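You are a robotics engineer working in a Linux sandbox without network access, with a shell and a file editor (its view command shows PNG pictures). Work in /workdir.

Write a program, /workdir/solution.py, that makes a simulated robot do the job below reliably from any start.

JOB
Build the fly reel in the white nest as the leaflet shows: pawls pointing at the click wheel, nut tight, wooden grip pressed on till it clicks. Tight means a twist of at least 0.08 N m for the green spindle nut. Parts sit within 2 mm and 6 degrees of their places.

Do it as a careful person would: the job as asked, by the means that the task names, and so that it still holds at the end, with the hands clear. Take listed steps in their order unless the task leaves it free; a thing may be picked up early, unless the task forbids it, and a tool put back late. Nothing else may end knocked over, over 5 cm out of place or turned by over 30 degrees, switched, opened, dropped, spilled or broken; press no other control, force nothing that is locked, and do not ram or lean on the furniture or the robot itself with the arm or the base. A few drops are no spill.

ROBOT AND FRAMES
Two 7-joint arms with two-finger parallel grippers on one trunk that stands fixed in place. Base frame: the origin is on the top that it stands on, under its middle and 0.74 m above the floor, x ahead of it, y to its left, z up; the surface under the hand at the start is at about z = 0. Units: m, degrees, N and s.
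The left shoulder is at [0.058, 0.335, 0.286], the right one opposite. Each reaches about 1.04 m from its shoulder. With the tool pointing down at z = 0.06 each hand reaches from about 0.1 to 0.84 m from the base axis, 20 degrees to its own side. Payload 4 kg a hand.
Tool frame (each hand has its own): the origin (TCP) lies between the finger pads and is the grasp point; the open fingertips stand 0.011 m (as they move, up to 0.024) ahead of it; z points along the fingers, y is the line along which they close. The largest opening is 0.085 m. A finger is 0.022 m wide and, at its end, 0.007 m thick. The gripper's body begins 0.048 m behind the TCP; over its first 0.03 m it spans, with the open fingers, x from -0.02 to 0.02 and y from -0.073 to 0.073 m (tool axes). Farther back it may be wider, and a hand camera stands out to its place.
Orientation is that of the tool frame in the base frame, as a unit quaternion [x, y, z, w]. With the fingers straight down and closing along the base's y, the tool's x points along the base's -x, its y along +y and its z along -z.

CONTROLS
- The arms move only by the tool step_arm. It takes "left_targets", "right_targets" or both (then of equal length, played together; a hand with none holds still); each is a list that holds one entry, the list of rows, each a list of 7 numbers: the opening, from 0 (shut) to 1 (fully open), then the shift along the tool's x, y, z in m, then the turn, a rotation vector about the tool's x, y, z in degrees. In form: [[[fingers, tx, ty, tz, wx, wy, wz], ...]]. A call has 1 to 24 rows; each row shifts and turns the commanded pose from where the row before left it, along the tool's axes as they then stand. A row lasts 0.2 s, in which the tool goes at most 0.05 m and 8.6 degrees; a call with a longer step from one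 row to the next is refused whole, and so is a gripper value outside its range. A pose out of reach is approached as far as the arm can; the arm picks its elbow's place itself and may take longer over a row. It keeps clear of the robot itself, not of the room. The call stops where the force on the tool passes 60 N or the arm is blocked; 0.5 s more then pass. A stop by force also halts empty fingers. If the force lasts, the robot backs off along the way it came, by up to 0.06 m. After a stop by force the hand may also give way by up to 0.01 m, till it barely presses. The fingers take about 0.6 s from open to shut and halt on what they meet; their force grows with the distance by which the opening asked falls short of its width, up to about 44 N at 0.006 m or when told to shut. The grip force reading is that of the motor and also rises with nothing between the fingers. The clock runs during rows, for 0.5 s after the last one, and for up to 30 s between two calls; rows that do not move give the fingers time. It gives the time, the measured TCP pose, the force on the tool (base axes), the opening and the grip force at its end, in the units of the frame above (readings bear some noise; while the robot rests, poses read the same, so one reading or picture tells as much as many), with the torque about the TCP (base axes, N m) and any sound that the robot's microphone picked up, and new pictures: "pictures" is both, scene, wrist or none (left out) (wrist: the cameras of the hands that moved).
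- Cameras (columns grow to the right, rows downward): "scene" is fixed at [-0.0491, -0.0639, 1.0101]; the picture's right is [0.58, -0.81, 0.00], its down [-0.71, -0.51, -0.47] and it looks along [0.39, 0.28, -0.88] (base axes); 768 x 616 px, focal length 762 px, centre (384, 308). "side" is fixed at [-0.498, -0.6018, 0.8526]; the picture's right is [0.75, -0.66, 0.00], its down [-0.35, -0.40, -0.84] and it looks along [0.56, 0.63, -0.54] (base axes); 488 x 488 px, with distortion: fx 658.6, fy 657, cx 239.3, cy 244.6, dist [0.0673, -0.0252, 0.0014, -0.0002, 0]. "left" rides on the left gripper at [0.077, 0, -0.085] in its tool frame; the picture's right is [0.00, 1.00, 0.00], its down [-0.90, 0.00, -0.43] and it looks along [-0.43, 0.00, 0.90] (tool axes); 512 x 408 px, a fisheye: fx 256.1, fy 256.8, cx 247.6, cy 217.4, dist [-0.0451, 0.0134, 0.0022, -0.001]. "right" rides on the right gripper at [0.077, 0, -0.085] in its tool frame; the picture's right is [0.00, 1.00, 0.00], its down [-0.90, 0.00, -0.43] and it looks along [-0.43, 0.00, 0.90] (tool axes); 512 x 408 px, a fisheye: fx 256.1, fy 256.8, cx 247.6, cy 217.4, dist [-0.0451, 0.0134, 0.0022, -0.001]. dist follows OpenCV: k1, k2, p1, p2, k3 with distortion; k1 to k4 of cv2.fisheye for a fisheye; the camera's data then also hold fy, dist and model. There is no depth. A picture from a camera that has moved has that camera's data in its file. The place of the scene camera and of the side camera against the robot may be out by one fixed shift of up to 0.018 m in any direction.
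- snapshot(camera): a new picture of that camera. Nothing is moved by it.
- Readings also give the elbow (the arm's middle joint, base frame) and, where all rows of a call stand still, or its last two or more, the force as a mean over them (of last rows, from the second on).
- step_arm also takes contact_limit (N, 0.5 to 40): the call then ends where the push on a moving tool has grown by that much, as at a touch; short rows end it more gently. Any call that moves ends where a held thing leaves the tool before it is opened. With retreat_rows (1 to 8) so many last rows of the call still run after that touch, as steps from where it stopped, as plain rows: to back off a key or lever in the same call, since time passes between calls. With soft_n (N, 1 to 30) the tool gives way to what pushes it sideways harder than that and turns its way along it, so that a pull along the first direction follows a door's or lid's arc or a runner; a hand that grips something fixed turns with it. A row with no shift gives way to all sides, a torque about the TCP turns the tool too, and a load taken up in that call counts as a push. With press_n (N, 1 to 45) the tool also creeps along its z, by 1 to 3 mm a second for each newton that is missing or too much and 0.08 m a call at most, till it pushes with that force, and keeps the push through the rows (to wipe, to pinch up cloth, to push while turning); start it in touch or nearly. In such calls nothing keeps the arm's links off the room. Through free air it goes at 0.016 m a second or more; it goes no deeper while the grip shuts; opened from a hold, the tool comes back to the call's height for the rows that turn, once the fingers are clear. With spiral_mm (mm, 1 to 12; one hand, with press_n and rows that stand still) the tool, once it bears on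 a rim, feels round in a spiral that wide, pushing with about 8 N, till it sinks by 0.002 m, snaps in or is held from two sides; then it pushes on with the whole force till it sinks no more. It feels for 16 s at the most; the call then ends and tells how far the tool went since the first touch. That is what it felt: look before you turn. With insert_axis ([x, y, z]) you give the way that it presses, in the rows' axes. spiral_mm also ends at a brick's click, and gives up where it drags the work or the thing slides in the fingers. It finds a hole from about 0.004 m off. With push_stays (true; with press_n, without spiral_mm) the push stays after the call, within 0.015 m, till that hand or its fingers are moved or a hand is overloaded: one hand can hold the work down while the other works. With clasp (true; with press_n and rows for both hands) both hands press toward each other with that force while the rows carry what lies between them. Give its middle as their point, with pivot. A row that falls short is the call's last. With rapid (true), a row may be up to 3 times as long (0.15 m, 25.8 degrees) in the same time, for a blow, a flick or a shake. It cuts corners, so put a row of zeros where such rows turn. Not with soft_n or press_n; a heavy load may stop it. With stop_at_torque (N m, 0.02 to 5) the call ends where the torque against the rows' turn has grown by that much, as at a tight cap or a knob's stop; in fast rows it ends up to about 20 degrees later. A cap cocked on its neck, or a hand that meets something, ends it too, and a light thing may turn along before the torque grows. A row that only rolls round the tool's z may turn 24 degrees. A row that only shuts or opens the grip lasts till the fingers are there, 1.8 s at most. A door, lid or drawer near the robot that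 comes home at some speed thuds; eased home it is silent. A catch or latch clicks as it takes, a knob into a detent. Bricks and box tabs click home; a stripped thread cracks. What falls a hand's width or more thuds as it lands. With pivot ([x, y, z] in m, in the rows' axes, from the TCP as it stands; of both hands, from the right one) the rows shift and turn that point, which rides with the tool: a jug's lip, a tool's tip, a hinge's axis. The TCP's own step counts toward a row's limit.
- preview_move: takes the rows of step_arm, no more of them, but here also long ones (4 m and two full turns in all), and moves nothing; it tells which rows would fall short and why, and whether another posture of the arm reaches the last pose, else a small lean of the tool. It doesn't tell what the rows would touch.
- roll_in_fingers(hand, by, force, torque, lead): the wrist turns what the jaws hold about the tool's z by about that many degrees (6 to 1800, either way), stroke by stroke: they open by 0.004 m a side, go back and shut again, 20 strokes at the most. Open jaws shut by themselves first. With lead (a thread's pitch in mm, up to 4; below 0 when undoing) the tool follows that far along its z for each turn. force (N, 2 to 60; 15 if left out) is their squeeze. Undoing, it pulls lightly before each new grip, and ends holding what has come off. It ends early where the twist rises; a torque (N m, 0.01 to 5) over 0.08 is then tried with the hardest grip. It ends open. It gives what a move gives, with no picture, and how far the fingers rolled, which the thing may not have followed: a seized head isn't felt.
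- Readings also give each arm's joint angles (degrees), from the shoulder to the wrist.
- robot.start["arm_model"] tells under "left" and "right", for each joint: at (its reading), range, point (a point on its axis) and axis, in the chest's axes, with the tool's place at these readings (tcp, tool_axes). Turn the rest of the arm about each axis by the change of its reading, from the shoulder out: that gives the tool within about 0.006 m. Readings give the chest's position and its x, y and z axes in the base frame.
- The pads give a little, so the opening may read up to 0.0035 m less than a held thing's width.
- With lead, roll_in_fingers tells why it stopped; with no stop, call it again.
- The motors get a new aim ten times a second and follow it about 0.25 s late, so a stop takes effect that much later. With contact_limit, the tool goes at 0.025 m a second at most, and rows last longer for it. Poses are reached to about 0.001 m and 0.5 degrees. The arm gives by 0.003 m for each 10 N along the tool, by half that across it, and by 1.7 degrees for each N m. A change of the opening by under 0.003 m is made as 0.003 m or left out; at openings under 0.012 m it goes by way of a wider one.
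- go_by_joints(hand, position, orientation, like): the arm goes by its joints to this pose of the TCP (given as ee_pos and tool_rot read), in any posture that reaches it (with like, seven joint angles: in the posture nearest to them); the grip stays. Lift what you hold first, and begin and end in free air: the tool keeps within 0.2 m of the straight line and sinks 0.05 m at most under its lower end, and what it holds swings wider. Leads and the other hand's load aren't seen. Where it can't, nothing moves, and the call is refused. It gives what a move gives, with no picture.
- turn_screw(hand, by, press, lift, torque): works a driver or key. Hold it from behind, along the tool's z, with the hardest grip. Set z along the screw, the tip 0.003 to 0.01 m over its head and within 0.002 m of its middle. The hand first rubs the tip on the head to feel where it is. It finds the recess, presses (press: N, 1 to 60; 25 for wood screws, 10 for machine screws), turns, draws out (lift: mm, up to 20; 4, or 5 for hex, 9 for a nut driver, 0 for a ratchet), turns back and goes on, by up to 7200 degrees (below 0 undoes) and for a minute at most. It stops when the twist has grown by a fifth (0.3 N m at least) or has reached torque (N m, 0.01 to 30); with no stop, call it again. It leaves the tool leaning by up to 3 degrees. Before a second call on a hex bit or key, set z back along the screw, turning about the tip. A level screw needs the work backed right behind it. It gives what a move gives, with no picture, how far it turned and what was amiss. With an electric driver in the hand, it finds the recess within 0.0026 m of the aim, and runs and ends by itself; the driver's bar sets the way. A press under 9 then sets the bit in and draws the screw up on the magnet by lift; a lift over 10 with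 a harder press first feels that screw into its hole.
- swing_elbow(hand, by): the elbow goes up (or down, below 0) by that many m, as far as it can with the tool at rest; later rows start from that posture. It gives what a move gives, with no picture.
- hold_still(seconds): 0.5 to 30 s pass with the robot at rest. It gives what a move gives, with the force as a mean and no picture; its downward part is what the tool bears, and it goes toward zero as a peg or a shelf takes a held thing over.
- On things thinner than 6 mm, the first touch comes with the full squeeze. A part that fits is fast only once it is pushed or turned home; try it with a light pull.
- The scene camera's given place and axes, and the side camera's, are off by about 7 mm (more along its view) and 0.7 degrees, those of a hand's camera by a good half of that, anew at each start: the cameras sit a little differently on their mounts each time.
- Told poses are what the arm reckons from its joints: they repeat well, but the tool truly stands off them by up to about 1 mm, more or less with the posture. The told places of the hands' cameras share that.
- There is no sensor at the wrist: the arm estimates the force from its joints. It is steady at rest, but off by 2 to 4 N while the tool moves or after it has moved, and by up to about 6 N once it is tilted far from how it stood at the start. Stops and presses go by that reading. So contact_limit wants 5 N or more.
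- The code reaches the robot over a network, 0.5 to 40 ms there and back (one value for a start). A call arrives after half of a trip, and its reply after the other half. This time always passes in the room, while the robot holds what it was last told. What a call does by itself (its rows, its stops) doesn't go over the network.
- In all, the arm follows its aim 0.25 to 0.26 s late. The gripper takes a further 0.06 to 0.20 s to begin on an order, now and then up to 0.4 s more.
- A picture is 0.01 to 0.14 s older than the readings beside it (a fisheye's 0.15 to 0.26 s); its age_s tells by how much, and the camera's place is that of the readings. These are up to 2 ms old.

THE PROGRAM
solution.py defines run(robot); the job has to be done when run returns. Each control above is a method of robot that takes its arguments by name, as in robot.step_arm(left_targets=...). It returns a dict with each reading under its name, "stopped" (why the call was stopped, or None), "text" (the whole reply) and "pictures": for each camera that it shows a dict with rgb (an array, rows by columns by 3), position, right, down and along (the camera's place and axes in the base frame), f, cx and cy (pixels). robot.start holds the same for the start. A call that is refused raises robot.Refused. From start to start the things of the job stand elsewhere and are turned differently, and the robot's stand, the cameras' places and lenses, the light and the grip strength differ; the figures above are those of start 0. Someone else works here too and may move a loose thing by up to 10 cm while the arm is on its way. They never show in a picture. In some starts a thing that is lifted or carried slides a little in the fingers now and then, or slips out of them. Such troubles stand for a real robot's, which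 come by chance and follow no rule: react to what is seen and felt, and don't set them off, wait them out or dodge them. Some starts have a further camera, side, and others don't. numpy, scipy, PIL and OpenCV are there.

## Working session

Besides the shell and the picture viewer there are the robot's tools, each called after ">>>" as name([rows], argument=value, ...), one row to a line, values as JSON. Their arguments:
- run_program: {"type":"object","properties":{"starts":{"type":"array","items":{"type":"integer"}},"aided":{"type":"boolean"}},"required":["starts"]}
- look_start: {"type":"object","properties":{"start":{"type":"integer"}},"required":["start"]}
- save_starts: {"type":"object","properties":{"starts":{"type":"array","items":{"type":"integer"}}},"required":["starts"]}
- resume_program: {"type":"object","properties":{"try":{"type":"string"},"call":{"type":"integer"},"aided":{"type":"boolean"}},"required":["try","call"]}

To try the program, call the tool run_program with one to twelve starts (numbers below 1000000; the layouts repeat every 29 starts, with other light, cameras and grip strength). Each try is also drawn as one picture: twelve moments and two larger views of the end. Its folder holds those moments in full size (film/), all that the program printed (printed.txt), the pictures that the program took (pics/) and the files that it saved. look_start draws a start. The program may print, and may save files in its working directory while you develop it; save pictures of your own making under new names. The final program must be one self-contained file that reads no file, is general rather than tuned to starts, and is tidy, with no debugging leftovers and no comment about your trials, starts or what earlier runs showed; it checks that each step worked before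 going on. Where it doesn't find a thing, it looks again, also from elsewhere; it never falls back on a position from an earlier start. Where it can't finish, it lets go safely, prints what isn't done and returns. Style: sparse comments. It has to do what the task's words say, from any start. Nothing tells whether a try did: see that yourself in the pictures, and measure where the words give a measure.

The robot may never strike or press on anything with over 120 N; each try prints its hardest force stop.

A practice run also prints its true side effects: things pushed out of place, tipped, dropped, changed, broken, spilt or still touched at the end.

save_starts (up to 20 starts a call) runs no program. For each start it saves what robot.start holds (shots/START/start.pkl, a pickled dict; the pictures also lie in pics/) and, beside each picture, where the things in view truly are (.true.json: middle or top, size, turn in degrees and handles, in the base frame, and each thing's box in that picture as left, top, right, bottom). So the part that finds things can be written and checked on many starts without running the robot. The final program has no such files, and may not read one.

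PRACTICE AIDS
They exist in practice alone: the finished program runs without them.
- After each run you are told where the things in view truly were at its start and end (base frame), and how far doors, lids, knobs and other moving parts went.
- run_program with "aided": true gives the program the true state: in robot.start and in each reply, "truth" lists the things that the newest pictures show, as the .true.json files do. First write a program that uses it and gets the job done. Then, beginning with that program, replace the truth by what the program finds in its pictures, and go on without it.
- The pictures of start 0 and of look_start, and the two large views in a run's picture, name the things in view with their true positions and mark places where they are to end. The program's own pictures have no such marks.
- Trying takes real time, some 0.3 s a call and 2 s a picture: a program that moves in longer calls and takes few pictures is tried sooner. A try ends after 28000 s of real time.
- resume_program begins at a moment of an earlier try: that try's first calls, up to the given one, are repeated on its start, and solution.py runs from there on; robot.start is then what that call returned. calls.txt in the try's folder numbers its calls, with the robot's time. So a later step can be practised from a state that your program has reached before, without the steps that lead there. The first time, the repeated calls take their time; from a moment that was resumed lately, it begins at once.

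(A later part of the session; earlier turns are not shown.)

```bash
cd /workdir; for s in 42 43 44 55; do echo "=== $s"; grep -n -E "push|state|lowered|did not|Not |The " runs/031_start$s/log.txt | cut -c1-200 | tail -90; done
```

```text
=== 42
1:== state 0 frame call 4
12:  lowered [-0.1   0.13  3.19] True [0.9 0.1 2.4] 
14:== state 1 click wheel call 56
22:  lowered [-0.06 -0.06  2.42] False [ 1.2 -0.6  7.1] 
25:== state 2 pawl call 69
33:  lowered [-0.06 -0.22  0.19] False [-0.2 -1.1 -0.1] 
36:== state 3 pawl call 82
43:  lowered [ 0.5  -0.07  3.03] True [-0.3 -2.1 -1.2] 
45:The pawl once more: it had to be moved first.
46:== state 4 pawl call 95
55:  lowered [0.39 0.34 4.18] True [0.1 0.  0.7] 
59:== state 5 spring call 115
67:  lowered [-0.09  0.19  2.01] True [ 0.3 -0.9  1.5] 
70:== state 6 spring call 132
78:  lowered [0.06 0.17 2.07] False [-1.2 -1.1  5.4] 
81:== state 7 bearing call 146
89:  lowered [-0.4  -0.11 39.52] True [-0.7 -2.2 -0.1] 
90:    push 2.8 37.4 [-0.2  0.2] [ 0.6 -1. ] 
91:    push 11.1 37.2 [-0.3  0.1] [-0.7  0.1] 
92:    push 18.5 35.8 [-0.4 -0. ] [0.7 0.7] 
93:    push 24.5 34.0 [-0.6  0.1] [-0.1  1.4] 
94:    push 29.7 31.9 [-0.5 -0. ] [0.2 2. ] 
95:    push 29.0 28.6 [-0.7  0.2] [ 1.5 -0.1] 
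96:    push 29.3 24.3 [-0.7  0.1] [ 1.5 -0.4] 
97:    push 28.8 20.5 [-0.8 -0.1] [2.2 1. ] 
98:    push 28.3 16.0 [-0.9  0.1] [2.5 0.2] 
99:    push 28.7 12.0 [-0.9  0.4] [2.8 0.1] 
100:    push 28.0 7.9 [-0.9 -0.1] [ 2.4 -0.1] 
101:    push 28.5 4.5 [-0.8  0.1] [ 1.9 -0.7] 
102:    push 28.1 0.3 [-0.8  0.2] [ 0.6 -0.2] 
103:    push 38.6 -0.1 [-0.9 -0.2] [0.9 1.3] 
106:== state 8 spacer call 176
114:  lowered [-0.15  0.23 32.85] True [ 1.1  1.3 -0.7] 
115:    push 0.2 30.1 [-0.36  0.05] [0.2 1. ] 
116:    push 1.4 25.9 [-0.16  0.35] [0.8 1.7] 
117:    push 2.2 22.0 [-0.56 -0.25] [0.6 0.7] 
118:    push 1.6 17.7 [-0.56 -0.15] [0.  1.7] 
119:    push 1.7 14.1 [-0.56 -0.75] [0.8 0.1] 
120:    push 1.4 9.5 [-0.36 -0.35] [-0.4  0.8] 
121:    push 1.8 5.9 [-1.26  0.05] [0.1 0.2] 
122:    push 2.3 2.1 [-0.76  0.25] [-0.5  0.8] 
123:    push 5.6 -0.1 [-0.46  0.05] [0.  2.7] 
124:    push 13.2 -0.3 [-0.46  0.25] [-0.8  1. ] 
127:== state 9 bearing call 208
134:The bearing once more: it slid in the fingers.
135:== state 10 bearing call 216
137:  lowered [-0.24 -0.02  3.26] True [0.1 1.1 1.6] 
146:  lowered [ 0.24  0.25 17.92] True [ 0.6  0.7 -0.6] 
147:    push 1.0 15.9 [-0.08 -0.39] [0.8 0.3] 
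148:    push 7.7 14.7 [ 0.22 -0.19] [ 0.  -0.4] 
149:    push 11.9 13.6 [-0.08  0.21] [ 0.6 -0.5] 
150:    push 14.0 11.2 [-0.08 -0.19] [-0.6 -0.6] 
151:    push 15.2 7.4 [-0.08 -0.29] [-0.6  0.2] 
152:    push 14.8 3.6 [-0.18 -0.29] [-0.5  0.4] 
153:    push 17.0 0.0 [ 0.32 -0.19] [-0.5 -0.3] 
154:    push 23.2 -0.3 [ 0.42 -0.09] [-1.3 -2.3] 
157:== state 11 spool call 247
164:  lowered [0.12 0.26 1.91] False [ 0.1 -1.4  5.5] 
166:== state 12 nut call 260
174:  lowered [-0.13  0.07  5.14] True [-0.2  0.9  0.6] 
180:== state 13 grip call 275
187:  lowered [ 0.47 -0.17  2.43] True [-0.1  1.1  1. ] 
189:The grip once more: it had to be moved first.
190:== state 14 grip call 287
197:  lowered [ 0.38 -0.04  2.46] True [ 0.3  0.8 -0.1] 
199:The grip once more: it had to be stood up first.
200:== state 15 grip call 299
208:  lowered [ 0.59 -0.15  5.27] True [0.5 0.2 2.2] 
209:    push 3.4 2.6 [-0.27 -0.16] [0.  0.7] 
210:    push 9.6 2.3 [ 0.03 -0.16] [-0.6 -1.3] 
211:    push 17.4 2.0 [-0.27 -0.46] [-0.6 -1.9] 
212:    push 24.7 1.8 [ 0.03 -0.46] [-1.4 -3.9] 
213:    push 30.1 1.6 [ 0.03 -0.56] [-0.8 -3.4] 
214:    push 37.8 1.5 [-0.07 -0.56] [-0.4 -4.9] 
215:    push 45.3 1.4 [ 0.13 -0.66] [-2.  -5.8] 
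216:    push 52.8 1.3 [ 0.13 -0.76] [-2.  -6.8] 
219:Not done: the grip did not click. Still to fit: grip
=== 43
1:== state 0 frame call 5
11:  lowered [-0.7  -0.28  3.07] True [1.  0.6 0.3] 
13:== state 1 click wheel call 57
21:  lowered [-0.91  1.13 49.15] True [-2.2 -0.8 -0.2] 
22:    push 0.4 45.7 [-1.07 -0.52] [-2.  -0.4] 
23:    push 0.3 41.8 [-0.77 -0.12] [-1.6  0.8] 
24:    push 0.4 38.0 [-1.07 -0.72] [-0.8  0.5] 
25:    push 1.8 34.2 [-1.07 -0.72] [-1.2  1.2] 
26:    push 1.9 30.5 [-0.87 -0.12] [-1.4  0.3] 
27:    push 2.6 26.4 [-1.07 -0.22] [-2.   0.2] 
28:    push 1.7 22.3 [-0.97 -1.02] [-1.8  1.5] 
29:    push 0.6 17.9 [-0.67 -0.32] [-1.7  1.5] 
30:    push 0.1 14.5 [-0.57 -0.12] [-2.7  1.4] 
31:    push -0.1 10.3 [-0.47 -0.22] [-3.   1.6] 
32:    push 0.3 5.9 [-0.47 -0.02] [-2.7  1.2] 
33:    push -0.6 2.1 [-0.57 -0.52] [-3.4  0.9] 
34:    push 3.4 0.8 [-0.47 -0.12] [-3.8  0.4] 
35:    push 8.8 0.8 [-0.27  0.38] [-4.1 -0.6] 
36:    push 15.3 0.8 [-0.27  0.38] [-5.1 -2.3] 
39:== state 2 pawl call 92
47:  lowered [-0.07  0.04  3.89] True [-0.7  1.  -1.6] 
51:== state 3 pawl call 108
59:  lowered [ 0.18 -0.04  0.43] False [-0.4  1.6  0.4] 
65:== state 4 spring call 126
72:  lowered [ 0.54 -0.11  3.13] True [-0.1  1.3  1.2] 
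74:The spring once more: it had to be moved first.
75:== state 5 spring call 139
83:  lowered [ 0.22 -0.11  1.17] False [-0.8  1.5  2.8] 
86:== state 6 spring call 152
89:The spring once more: it lay elsewhere.
90:== state 7 spring call 160
93:The spring once more: it lay elsewhere.
94:== state 8 spring call 164
102:  lowered [0.04 0.04 2.62] True [-0.1  0.   1.2] 
105:== state 9 bearing call 177
113:  lowered [-0.36  0.05 40.08] True [-0.5  0.9  1.9] 
114:    push 1.8 38.0 [-0.01 -0.02] [ 0.1 -0.1] 
115:    push 9.3 36.7 [-0.21 -0.02] [0.  0.3] 
116:    push 18.3 35.7 [-0.11 -0.32] [-0.2  1.8] 
117:    push 22.7 33.5 [-0.01 -0.22] [0.1 0.3] 
118:    push 21.5 29.5 [-0.21  0.08] [0.7 0.3] 
119:    push 22.2 25.6 [-0.51 -0.22] [1.3 1.9] 
120:    push 22.0 21.6 [-0.71 -0.02] [0.6 0.2] 
121:    push 22.8 17.4 [-0.61 -0.12] [ 0.  -0.1] 
122:    push 22.8 13.6 [-0.61 -0.12] [ 1.7 -0.4] 
123:    push 22.0 9.2 [-0.71 -0.02] [ 1.4 -0.5] 
124:    push 22.6 6.0 [-0.51 -0.32] [1.2 0.1] 
125:    push 22.6 1.5 [-0.41  0.08] [0.7 0.1] 
126:    push 30.0 0.0 [-0.61 -0.22] [0.  1.7] 
127:    push 38.1 -0.2 [-0.51 -0.42] [-0.7  2.5] 
130:== state 10 spacer call 207
138:  lowered [0.03 0.33 2.53] True [ 0.  -0.7  2.1] 
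141:== state 11 bearing call 219
149:  lowered [ 0.16 -0.59 15.11] True [ 0.2 -0.1 -1. ] 
150:    push 2.0 13.4 [-0.65  0.61] [0.2 0.7] 
151:    push 9.3 11.5 [-0.35  0.21] [0.6 1.8] 
152:    push 19.8 11.5 [-0.45  0.71] [-0.6  3.5] 
153:    push 30.9 11.3 [-0.85  0.81] [-0.6  3.9] 
154:    push 38.6 11.0 [-0.95  0.81] [-0.3  4.4] 
155:    push 48.5 10.2 [-0.85  1.21] [-1.   5.9] 
156:    push 54.1 9.6 [-1.15  1.01] [-1.5  6.6] 
158:Not done: the bearing stays 10 mm above its seat. Still to fit: bearing, spool, nut, grip
=== 44
1:== state 0 frame call 3
13:The frame once more: it slipped out of the fingers.
14:== state 1 frame call 54
23:  lowered [-0.13  1.15  5.11] True [ 1.8  0.9 -0.3] 
25:== state 2 click wheel call 85
33:  lowered [ 0.18 -0.14  2.79] True [0.4 0.7 2.2] 
36:== state 3 pawl call 97
44:  lowered [0.16 0.1  0.06] False [ 2.4  2.  -0.5] 
47:== state 4 pawl call 110
54:  lowered [-0.17  0.64  3.23] True [ 1.3  3.5 -1.1] 
56:The pawl once more: it had to be moved first.
57:== state 5 pawl call 122
65:  lowered [ 0.01  0.35 -0.32] False [ 2.1  0.3 -0.3] 
68:== state 6 spring call 134
76:  lowered [-0.43  0.57  2.16] True [2.  1.2 1.3] 
79:== state 7 spring call 146
87:  lowered [-0.03 -0.63  1.94] True [ 0.2 -0.6 -1. ] 
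90:== state 8 bearing call 163
98:  lowered [-1.24  0.5  38.53] True [ 2.4  1.8 -2.2] 
99:    push 2.0 36.2 [-0.93  0.15] [1.4 0.1] 
100:    push 7.9 36.0 [-1.03  0.25] [ 0.7 -1.1] 
101:    push 12.9 35.9 [-1.03  0.25] [-0.9 -1.9] 
102:    push 13.1 34.0 [-0.83  1.75] [1.4 2.2] 
103:    push 19.4 33.9 [-0.83  1.75] [0.  0.1] 
104:    push 25.4 33.8 [-0.93  1.75] [-0.2 -0.8] 
105:    push 32.2 33.7 [-1.03  1.85] [-1.4 -3. ] 
106:    push 38.2 33.6 [-1.03  1.85] [-2.3 -3.2] 
107:    push 44.4 33.3 [-1.03  2.05] [-2.6 -4.4] 
108:    push 51.1 33.1 [-1.03  2.05] [-3.7 -6.7] 
110:Not done: the bearing stays 33 mm above its seat. Still to fit: bearing, spacer, bearing, spool, nut, grip
=== 55
1:== state 0 frame call 3
12:  lowered [ 0.38 -0.56  3.02] True [-0.5 -0.2  3.1] 
14:== state 1 click wheel call 55
22:  lowered [ 0.09 -0.05  2.54] False [0.3 0.4 6.3] 
25:== state 2 pawl call 68
33:  lowered [ 0.24 -0.22  0.85] False [-0.6  0.   0.8] 
36:== state 3 pawl call 81
44:The pawl once more: it slipped out of the fingers.
45:== state 4 pawl call 92
54:  lowered [ 0.52  0.33 -0.42] False [-0.5  0.9 -0.4] 
57:== state 5 spring call 122
65:  lowered [-0.26  0.2   1.31] False [-0.3 -0.1  5.6] 
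68:== state 6 spring call 136
76:  lowered [-0.17  0.86  1.45] False [-0.6  0.2  2.6] 
79:== state 7 bearing call 150
83:The bearing once more: it lay elsewhere.
84:== state 8 bearing call 154
92:  lowered [-0.16 -0.53 40.08] True [-1.5  0.1  0.5] 
93:    push 2.1 38.1 [-0.31 -0.72] [-0.7  1.5] 
94:    push 8.0 37.6 [-0.11 -0.52] [-1.   0.2] 
95:    push 10.6 34.6 [-0.51 -0.12] [-1.1  1.5] 
96:    push 17.6 33.8 [-0.31 -0.32] [-1.6 -2.4] 
97:    push 25.8 34.4 [-0.01 -1.02] [-0.1 -3.1] 
98:    push 31.4 34.2 [ 0.09 -1.12] [-1.7 -5.6] 
99:    push 39.6 34.1 [ 0.09 -1.02] [-1.7 -6.7] 
100:    push 46.5 33.9 [-0.01 -0.92] [-1.8 -6.9] 
101:    push 51.8 33.8 [-0.11 -0.62] [-1.5 -7. ] 
102:Not done: the bearing stays 34 mm above its seat. Still to fit: bearing, spacer, bearing, spool, nut, grip
```

```bash
cd /workdir; wc -l src/*.py; cat src/a_core.py
```

```text
  399 src/a_core.py
  241 src/b_parts.py
  262 src/c_cell.py
  471 src/d_job.py
    7 src/dev_exp.py
   54 src/dev_keep.py
   15 src/dev_survey.py
 1449 total
"""Builds the fly reel in the white nest, in the leaflet's order."""
import itertools
import math
from dataclasses import dataclass, field

import cv2
import numpy as np
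from scipy.optimize import least_squares
from scipy.spatial import cKDTree
from scipy.spatial.transform import Rotation

MM = 0.001
UP = np.array([0.0, 0.0, 1.0])

# Nest axes: x towards the frame's foot, y to the left. Sizes in m.
SCREWS = np.array([[60, 58, 6.4], [60, -58, 6.4], [-60, -58, 6.4], [-60, 58, 6.4]]) * MM
PEGS = np.array([[51.6, 10.6], [51.6, -10.6], [-16.6, 52.8], [-16.6, -52.8], [-57, 0]]) * MM
PLATE_TOP = 6 * MM
SEAT = np.array([-2.4 * MM, 0, PLATE_TOP])
TRAVEL_Z = 0.105
STIFFNESS = 2000.0  # of the arm along the tool, in N/m
SAG = 0.11 * MM  # how far the hand gives outwards for each N that it pushes down


class Trouble(Exception):
    """A step that cannot be finished."""


    """A part is not where or as it should be; the step starts over."""


def wrap(deg):
    return (deg + 180.0) % 360.0 - 180.0


def heading(v):
    return math.degrees(math.atan2(v[1], v[0]))


def toward(deg):
    return np.array([math.cos(math.radians(deg)), math.sin(math.radians(deg)), 0.0])


def rot_z(deg):
    c, s, _ = toward(deg)
    return np.array([[c, -s, 0], [s, c, 0], [0, 0, 1.0]])


def rot_y(deg):
    c, s, _ = toward(deg)
    return np.array([[c, 0, s], [0, 1.0, 0], [-s, 0, c]])


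def flat(v):
    return float(np.hypot(v[0], v[1]))


def at_height(p, z):
    return np.array([p[0], p[1], z])


@dataclass
class Pose:
    p: np.ndarray
    R: np.ndarray

    def __matmul__(self, other):
        if isinstance(other, Pose):
            return Pose(self.p + self.R @ other.p, self.R @ other.R)
        return np.asarray(other, float) @ self.R.T + self.p

    def inv(self):
        return Pose(-self.R.T @ self.p, self.R.T)

    def shifted(self, d):
        return Pose(self.p + d, self.R)

    @property
    def yaw(self):
        return heading(self.R[:, 0])


def placed(p, yaw=0.0):
    return Pose(np.array(p, float), rot_z(yaw))


def raised(pose, by):
    return pose.shifted(UP * by)


def hand_pose(p, az, lean=0.0):
    """Fingers down, the camera on the side az; a lean above 0 lowers the camera."""
    return Pose(np.array(p, float), rot_z(az) @ rot_y(lean) @ np.diag([1.0, -1.0, -1.0]))


def hand_angles(pose):
    az = heading(pose.R[:, 1]) + 90.0
    return az, math.degrees(math.atan2(-pose.R[2, 0], -pose.R[2, 2]))


def nudged(pose, six):
    return pose @ Pose(np.asarray(six[:3]), Rotation.from_rotvec(six[3:]).as_matrix())


def tip_reach(width):
    """How far the fingertips stand ahead of the TCP."""
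    return float(np.interp(width, [0, 0.017, 0.03, 0.051, 0.085], [0.0242, 0.0242, 0.0235, 0.0209, 0.0113]))


class View:
    """A picture of a hand's fisheye camera."""

    def __init__(self, picture, fix, gains):
        axes = np.array([picture['right'], picture['down'], picture['along']], float).T
        self.told = Pose(np.array(picture['position'], float), Rotation.from_matrix(axes).as_matrix())
        self.pose = nudged(self.told, fix)
        self.rgb = picture['rgb'].astype(np.float32) * np.float32(gains)
        self.f = np.array([picture['f'], picture.get('fy', picture['f'])])
        self.c = np.array([picture['cx'], picture['cy']])
        self.k = np.r_[np.asarray(picture['dist'], float)[3::-1], 1.0]

    def project(self, points, pose=None):
        pose = pose or self.pose
        q = (np.asarray(points, float) - pose.p) @ pose.R
        r = np.hypot(q[..., 0], q[..., 1]) + 1e-12
        t = np.arctan2(r, q[..., 2])
        return q[..., :2] * (t * np.polyval(self.k, t * t) / r)[..., None] * self.f + self.c

    def sees(self, points, edge=6):
        uv = self.project(points)
        h, w = self.rgb.shape[:2]
        inside = (uv[..., 0] > edge) & (uv[..., 0] < w - edge) & (uv[..., 1] > edge) & (uv[..., 1] < h - edge)
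        return inside & (np.linalg.norm((uv - self.c) / self.f, axis=-1) < 0.97)

    def sample(self, points, image=None):
        uv = self.project(points).astype(np.float32)
        image = self.rgb if image is None else image
        grid = uv.reshape(-1, uv.shape[-2], 2)
        out = cv2.remap(image, grid[..., 0], grid[..., 1], cv2.INTER_LINEAR, borderMode=cv2.BORDER_REPLICATE)
        return out.reshape(uv.shape[:-1] + image.shape[2:])


def plan_grid(centre, half, step):
    g = np.arange(-round(half / step), round(half / step) + 1) * step
    x, y = np.meshgrid(g, g)
    return np.stack([x, y, np.zeros_like(x)], -1) + centre


def disc(radius):
    return cv2.getStructuringElement(cv2.MORPH_ELLIPSE, (2 * radius + 1, 2 * radius + 1))


class Arm:
    def __init__(self, robot, side):
        self.robot, self.side = robot, side
        self.sign = 1.0 if side == 'left' else -1.0
        self.shoulder = np.array(robot.start['chest position']) + robot.start['arm_model'][side]['point'][1]
        self.fix = np.zeros(6)
        self.gains = np.ones(3)
        self.mounts = []
        self.opening = 0.085
        self.parked = False
        self.nest = None
        self.heard = ''
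        self.read(robot.start)
        self.aim, self.steady = self.pose, 0

    def read(self, reply):
        self.reply = reply
        self.pose = Pose(np.array(reply[self.side + '_ee_pos']),
                         Rotation.from_quat(reply[self.side + '_tool_rot']).as_matrix())
        self.width = reply[self.side + '_grip_width']
        self.force = np.array(reply[self.side + '_wrist_force'])
        self.joints = reply[self.side + '_joint angles']
        self.heard += str(reply.get('heard') or '')

    def slack(self, pose):
        """How far the wrist is from the nearest and the farthest that the elbow allows."""
        stretch = np.linalg.norm(pose @ [0, 0, -0.31] - self.shoulder)
        return min(stretch - 0.243, 0.722 - stretch)

    def twist(self, pose):
        """The camera's side against the arm's direction; the wrist cannot go round through 180."""
        return wrap(hand_angles(pose)[0] - heading(pose.p - self.shoulder))

    def rows(self, poses, step=0.045, turn=8.0, start=None):
        rows, last = [], start or self.aim
        for goal in poses:
            (az0, lean0), (az1, lean1) = hand_angles(last), hand_angles(goal)
            swing = wrap(az1 - az0)
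            n = max(1, math.ceil(max(np.linalg.norm(goal.p - last.p) / step, math.hypot(swing, lean1 - lean0) / turn)))
            first = last
            for k in np.arange(1, n + 1) / n:
                pose = goal if k == 1 else hand_pose(first.p + k * (goal.p - first.p), az0 + k * swing,
                                                     lean0 + k * (lean1 - lean0))
                d = last.inv() @ pose
                rows.append([min(1.0, self.opening / 0.085), *d.p, *Rotation.from_matrix(d.R).as_rotvec(degrees=True)])
                last = pose
        return [[float(v) for v in row] for row in rows]

    def can_follow(self, poses):
        rows = self.rows(poses, step=0.15, turn=45.0)
        if len(rows) > 24:
            rows = self.rows(poses, step=0.5, turn=90.0)
        text = self.robot.preview_move(**{self.side + '_targets': [rows]})['text']
        if 'short' in text: print('   preview', len(rows), text[:260])  # dev
        return 'short' not in text

    def move(self, *poses, step=0.045, rest=0, look=False, loaded=False, **options):
        """Goes through the poses; tells whether the hand got there."""
        rows = self.rows(poses, step) + [[min(1.0, self.opening / 0.085)] + [0.0] * 6] * max(rest, 2 * look)
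        goal = poses[-1] if poses else self.aim
        self.parked = False
        for i in range(0, len(rows), 24):
            if look and i + 24 >= len(rows):
                options['pictures'] = 'wrist'
            self.read(self.robot.step_arm(**{self.side + '_targets': [rows[i:i + 24]]}, **options))
            short = self.reply['stopped'] or 'out of reach' in self.reply['text']
            if short:
                break
        miss = goal.inv() @ self.pose
        there = not short and np.linalg.norm(miss.p) < 0.007 and np.trace(miss.R) > 2.997
        if short and 'contact_limit' in options:
            self.aim, self.steady = Pose(at_height(goal.p, self.pose.p[2]), goal.R), min(self.steady, 2)
        elif not short and (loaded or 'contact_limit' in options):
            self.aim = goal
        elif there:
            # The commanded pose is only reckoned; the readings pull that reckoning into line.
            self.steady += 1
            share = max(1 / (self.steady + 1), 0.15) * (np.linalg.norm(self.force) < 4 or self.steady < 3)
            self.aim = nudged(goal, share * np.r_[miss.p, Rotation.from_matrix(miss.R).as_rotvec()])
        else:
            print('   SHORT', goal.p * 1000, np.round(hand_angles(goal)), self.pose.p * 1000, np.round(hand_angles(self.pose)), self.force, self.joints, extras(self.reply))  # dev
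            self.follow()
        return there

    def follow(self, reply=None):
        """Takes the measured pose as the commanded one, after a move that the robot led itself."""
        self.read(reply or self.reply)
        self.aim, self.steady = self.pose, 0

    def unwind(self, pose):
        """Goes by the joints to a pose in free air, with the elbow upright."""
        like = [-self.sign * heading(pose.p - self.shoulder), 20, 0, 85, 0, 75, -self.sign * self.twist(pose)]
        try:
            self.follow(self.robot.go_by_joints(hand=self.side, position=pose.p.tolist(), like=like,
                                                orientation=Rotation.from_matrix(pose.R).as_quat().tolist()))
        except self.robot.Refused:
            print(f'The {self.side} arm keeps its posture.')
        print('   unwound', self.joints)  # dev

    def feel_round(self):
        """Lets the held part search for its hole with a light push."""
        self.follow(self.robot.step_arm(**{self.side + '_targets': [[[0.0] * 7] * 3]}, press_n=8, spiral_mm=3))
        print('   spiral', extras(self.reply), self.force)  # dev
        for _ in range(3):
            if self.force[2] > 3:
                self.move(raised(self.aim, self.force[2] / STIFFNESS), rest=1)
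                self.follow()

    def view(self):
        picture = (self.reply.get('pictures') or {}).get(self.side)
        if picture is None or self.reply['stopped']:
            self.move(rest=1)
            picture = self.robot.snapshot(camera=self.side)['pictures'][self.side]
        view = View(picture, self.fix, self.gains)
        view.truth = self.reply.get('truth')  # dev
        mount = view.told.inv() @ self.pose
        self.mounts.append(np.r_[mount.p, Rotation.from_matrix(mount.R).as_rotvec()])
        view.hand = nudged(view.told, np.median(self.mounts, axis=0))
        return view

    def look(self, *poses, **options):
        self.move(*poses, look=True, **options)
        return self.view()

    def jaws(self, opening, look=False):
        self.opening = opening
        self.move(rest=6, look=look)

    def ease(self):
        """Takes back the part of the last push that the hand could not follow."""
        if self.pose.p[2] > self.aim.p[2] + MM:
            self.move(Pose(at_height(self.aim.p, self.pose.p[2]), self.aim.R))

    def press(self, top, enough):
        """Pushes straight down with the fingertips, in steps, towards the height top; gives how far above it they stop."""
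        start, idle, seat = self.aim, self.force[2], top + tip_reach(self.opening)
        inward = toward(heading(self.shoulder - start.p))
        push, gain = 0.0, math.inf
        while push < 50 and self.pose.p[2] > seat - 0.004 and not enough(self.pose.p[2] - seat, gain, push):
            before, step = self.pose.p[2], min(0.004, (54 - push) / STIFFNESS)
            lean = SAG * (push + 0.5 * step * STIFFNESS) * inward
            self.move(Pose(at_height(start.p + lean, self.aim.p[2] - step), start.R), rest=1, loaded=True)
            push, gain = self.force[2] - idle, before - self.pose.p[2]
            print('    push', round(push, 1), round((self.pose.p[2] - seat) * 1000, 1), (self.pose.p - start.p)[:2] * 1000, self.force[:2], self.heard)  # dev
            if self.reply['stopped'] or self.aim.p[2] < seat - 0.04:
                break
        missing = self.pose.p[2] - seat
        self.move(Pose(at_height(start.p, self.pose.p[2] + MM), start.R), step=0.008, loaded=True)
        return missing

    def turning(self, start, goal, fresh):
        """Poses that turn the hand on the spot to the goal's orientation, the way the wrist can go."""
        now = self.twist(start)
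        if fresh:
            guess = -self.sign * self.joints[6] / 0.8
            now = guess + wrap(now - guess)
        (az0, lean0), (az1, lean1) = hand_angles(start), hand_angles(goal)
        drift = wrap(heading(goal.p - self.shoulder) - heading(start.p - self.shoulder))
        swing = self.twist(goal) + drift - now
        if abs(now + wrap(swing) - drift) < 190:
            swing = min(swing, wrap(swing), key=abs)
        n = max(1, math.ceil(abs(swing) / 90))
        return [hand_pose(start.p, az0 + swing * k / n, lean0 + (lean1 - lean0) * k / n) for k in range(1, n + 1)]


def screw_spots(view, points):
    """Where the picture shows the nest's dark screw heads near these points."""
    grey = view.rgb.mean(2)
    dark = (grey < 0.55 * cv2.morphologyEx(grey, cv2.MORPH_CLOSE, disc(11))).astype(np.uint8)
    _, labels, stats, centres = cv2.connectedComponentsWithStats(dark)
    rows, columns = np.indices(grey.shape)
    found = {}
    for j, point in enumerate(points):
        scale = view.f[0] / np.linalg.norm(point - view.pose.p)
        if not view.sees(point, 12):
            continue
        off = np.linalg.norm(centres - view.project(point), axis=1)
        area = stats[:, 4] / (math.pi * (0.004 * scale) ** 2)
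        off[(area < 0.3) | (area > 1.7)] = 1e9
        if off.min() > 0.02 * scale:
            continue
        core = (labels == off.argmin()).astype(np.uint8)
        patch = cv2.dilate(core, disc(2))
        around = grey[cv2.dilate(patch, disc(1)) > patch]
        if around.min() > 0.65 * np.median(around):
            light, low = 0.9 * np.median(around), 1.2 * np.percentile(grey[core > 0], 30)
            weight = np.clip((light - grey) / (light - low), 0, 1) * patch
            found[j] = np.array([(weight * columns).sum(), (weight * rows).sum()]) / weight.sum()
    return found


def find_nest(view):
    grid = plan_grid(at_height(view.pose.p, SCREWS[0, 2]), 0.42, 0.0015)
    grey = view.sample(grid).mean(2) * view.sees(grid)
    light = cv2.morphologyEx(grey, cv2.MORPH_CLOSE, disc(6))
    dark = (grey < 0.62 * light) & (light > 0.7 * np.percentile(grey, 95))
    _, _, stats, centres = cv2.connectedComponentsWithStats(dark.astype(np.uint8))
    spots = [grid[0, 0] + np.r_[c * 0.0015, 0] for c, s in zip(centres, stats) if 8 < s[4] < 70 and max(s[2:4]) < 14]
    if len(spots) < 3:
        return None
    spots = np.array(spots)
    inner = plan_grid(UP * PLATE_TOP, 0.045, 0.005)
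    best = (0, None)
    for a, b in itertools.permutations(spots, 2):
        if abs(flat(a - b) - 0.118) > 0.009:
            continue
        yaw = heading(a - b) - 90
        nest = placed(at_height((a + b) / 2 - 0.06 * toward(yaw), 0), yaw)
        hits = (np.linalg.norm((nest @ SCREWS)[:, None] - spots, axis=2).min(1) < 0.008).sum()
        face = view.sample(nest @ inner).mean(2)
        if hits < 3 or np.percentile(face, 20) < 0.8 * np.median(face):
            continue
        score = hits + np.median(face) / 100
        if score > best[0]:
            best = (score, nest)
    return best[1]


def peg_shade(views, nest):
    """How much darker the plate is where this pose of the nest has its pegs."""
    feet = np.c_[PEGS, np.full(len(PEGS), PLATE_TOP + 2 * MM)][:, None] + plan_grid(0, 0.002, 0.001).reshape(-1, 3)
    shade = []
    for view in views:
        grey = view.rgb.mean(2)
        ratio = grey / (cv2.morphologyEx(grey, cv2.MORPH_CLOSE, disc(14)) + 1)
        shade.append(1 - view.sample(nest @ feet, ratio).mean(1))
    return np.median(shade, axis=0).mean()


def fit_mount(views, nest):
    """The camera's true seat on the hand and the nest's pose, from the screws in several pictures."""
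    def misses(x, seen):
        screws = placed(at_height(x[6:8], 0), x[8]) @ SCREWS
        out = [v.project(screws[j], nudged(v.told, x[:6])) - uv for v, spots in seen for j, uv in spots.items()]
        return np.r_[np.ravel(out), x[:3] * 40, x[3:6] * 20]

    x = np.r_[np.zeros(6), nest.p[:2], nest.yaw]
    for _ in range(2):
        for view in views:
            view.pose = nudged(view.told, x[:6])
        seen = [(v, screw_spots(v, placed(at_height(x[6:8], 0), x[8]) @ SCREWS)) for v in views]
        if sum(len(spots) >= 3 for _, spots in seen) < 3:
            return None
        fit = least_squares(misses, x, args=(seen,), loss='soft_l1', f_scale=0.5, x_scale=[MM] * 8 + [0.1])
        x = fit.x
    return x[:6], placed(at_height(x[6:8], 0), x[8]), float(np.percentile(np.abs(fit.fun), 80))
```

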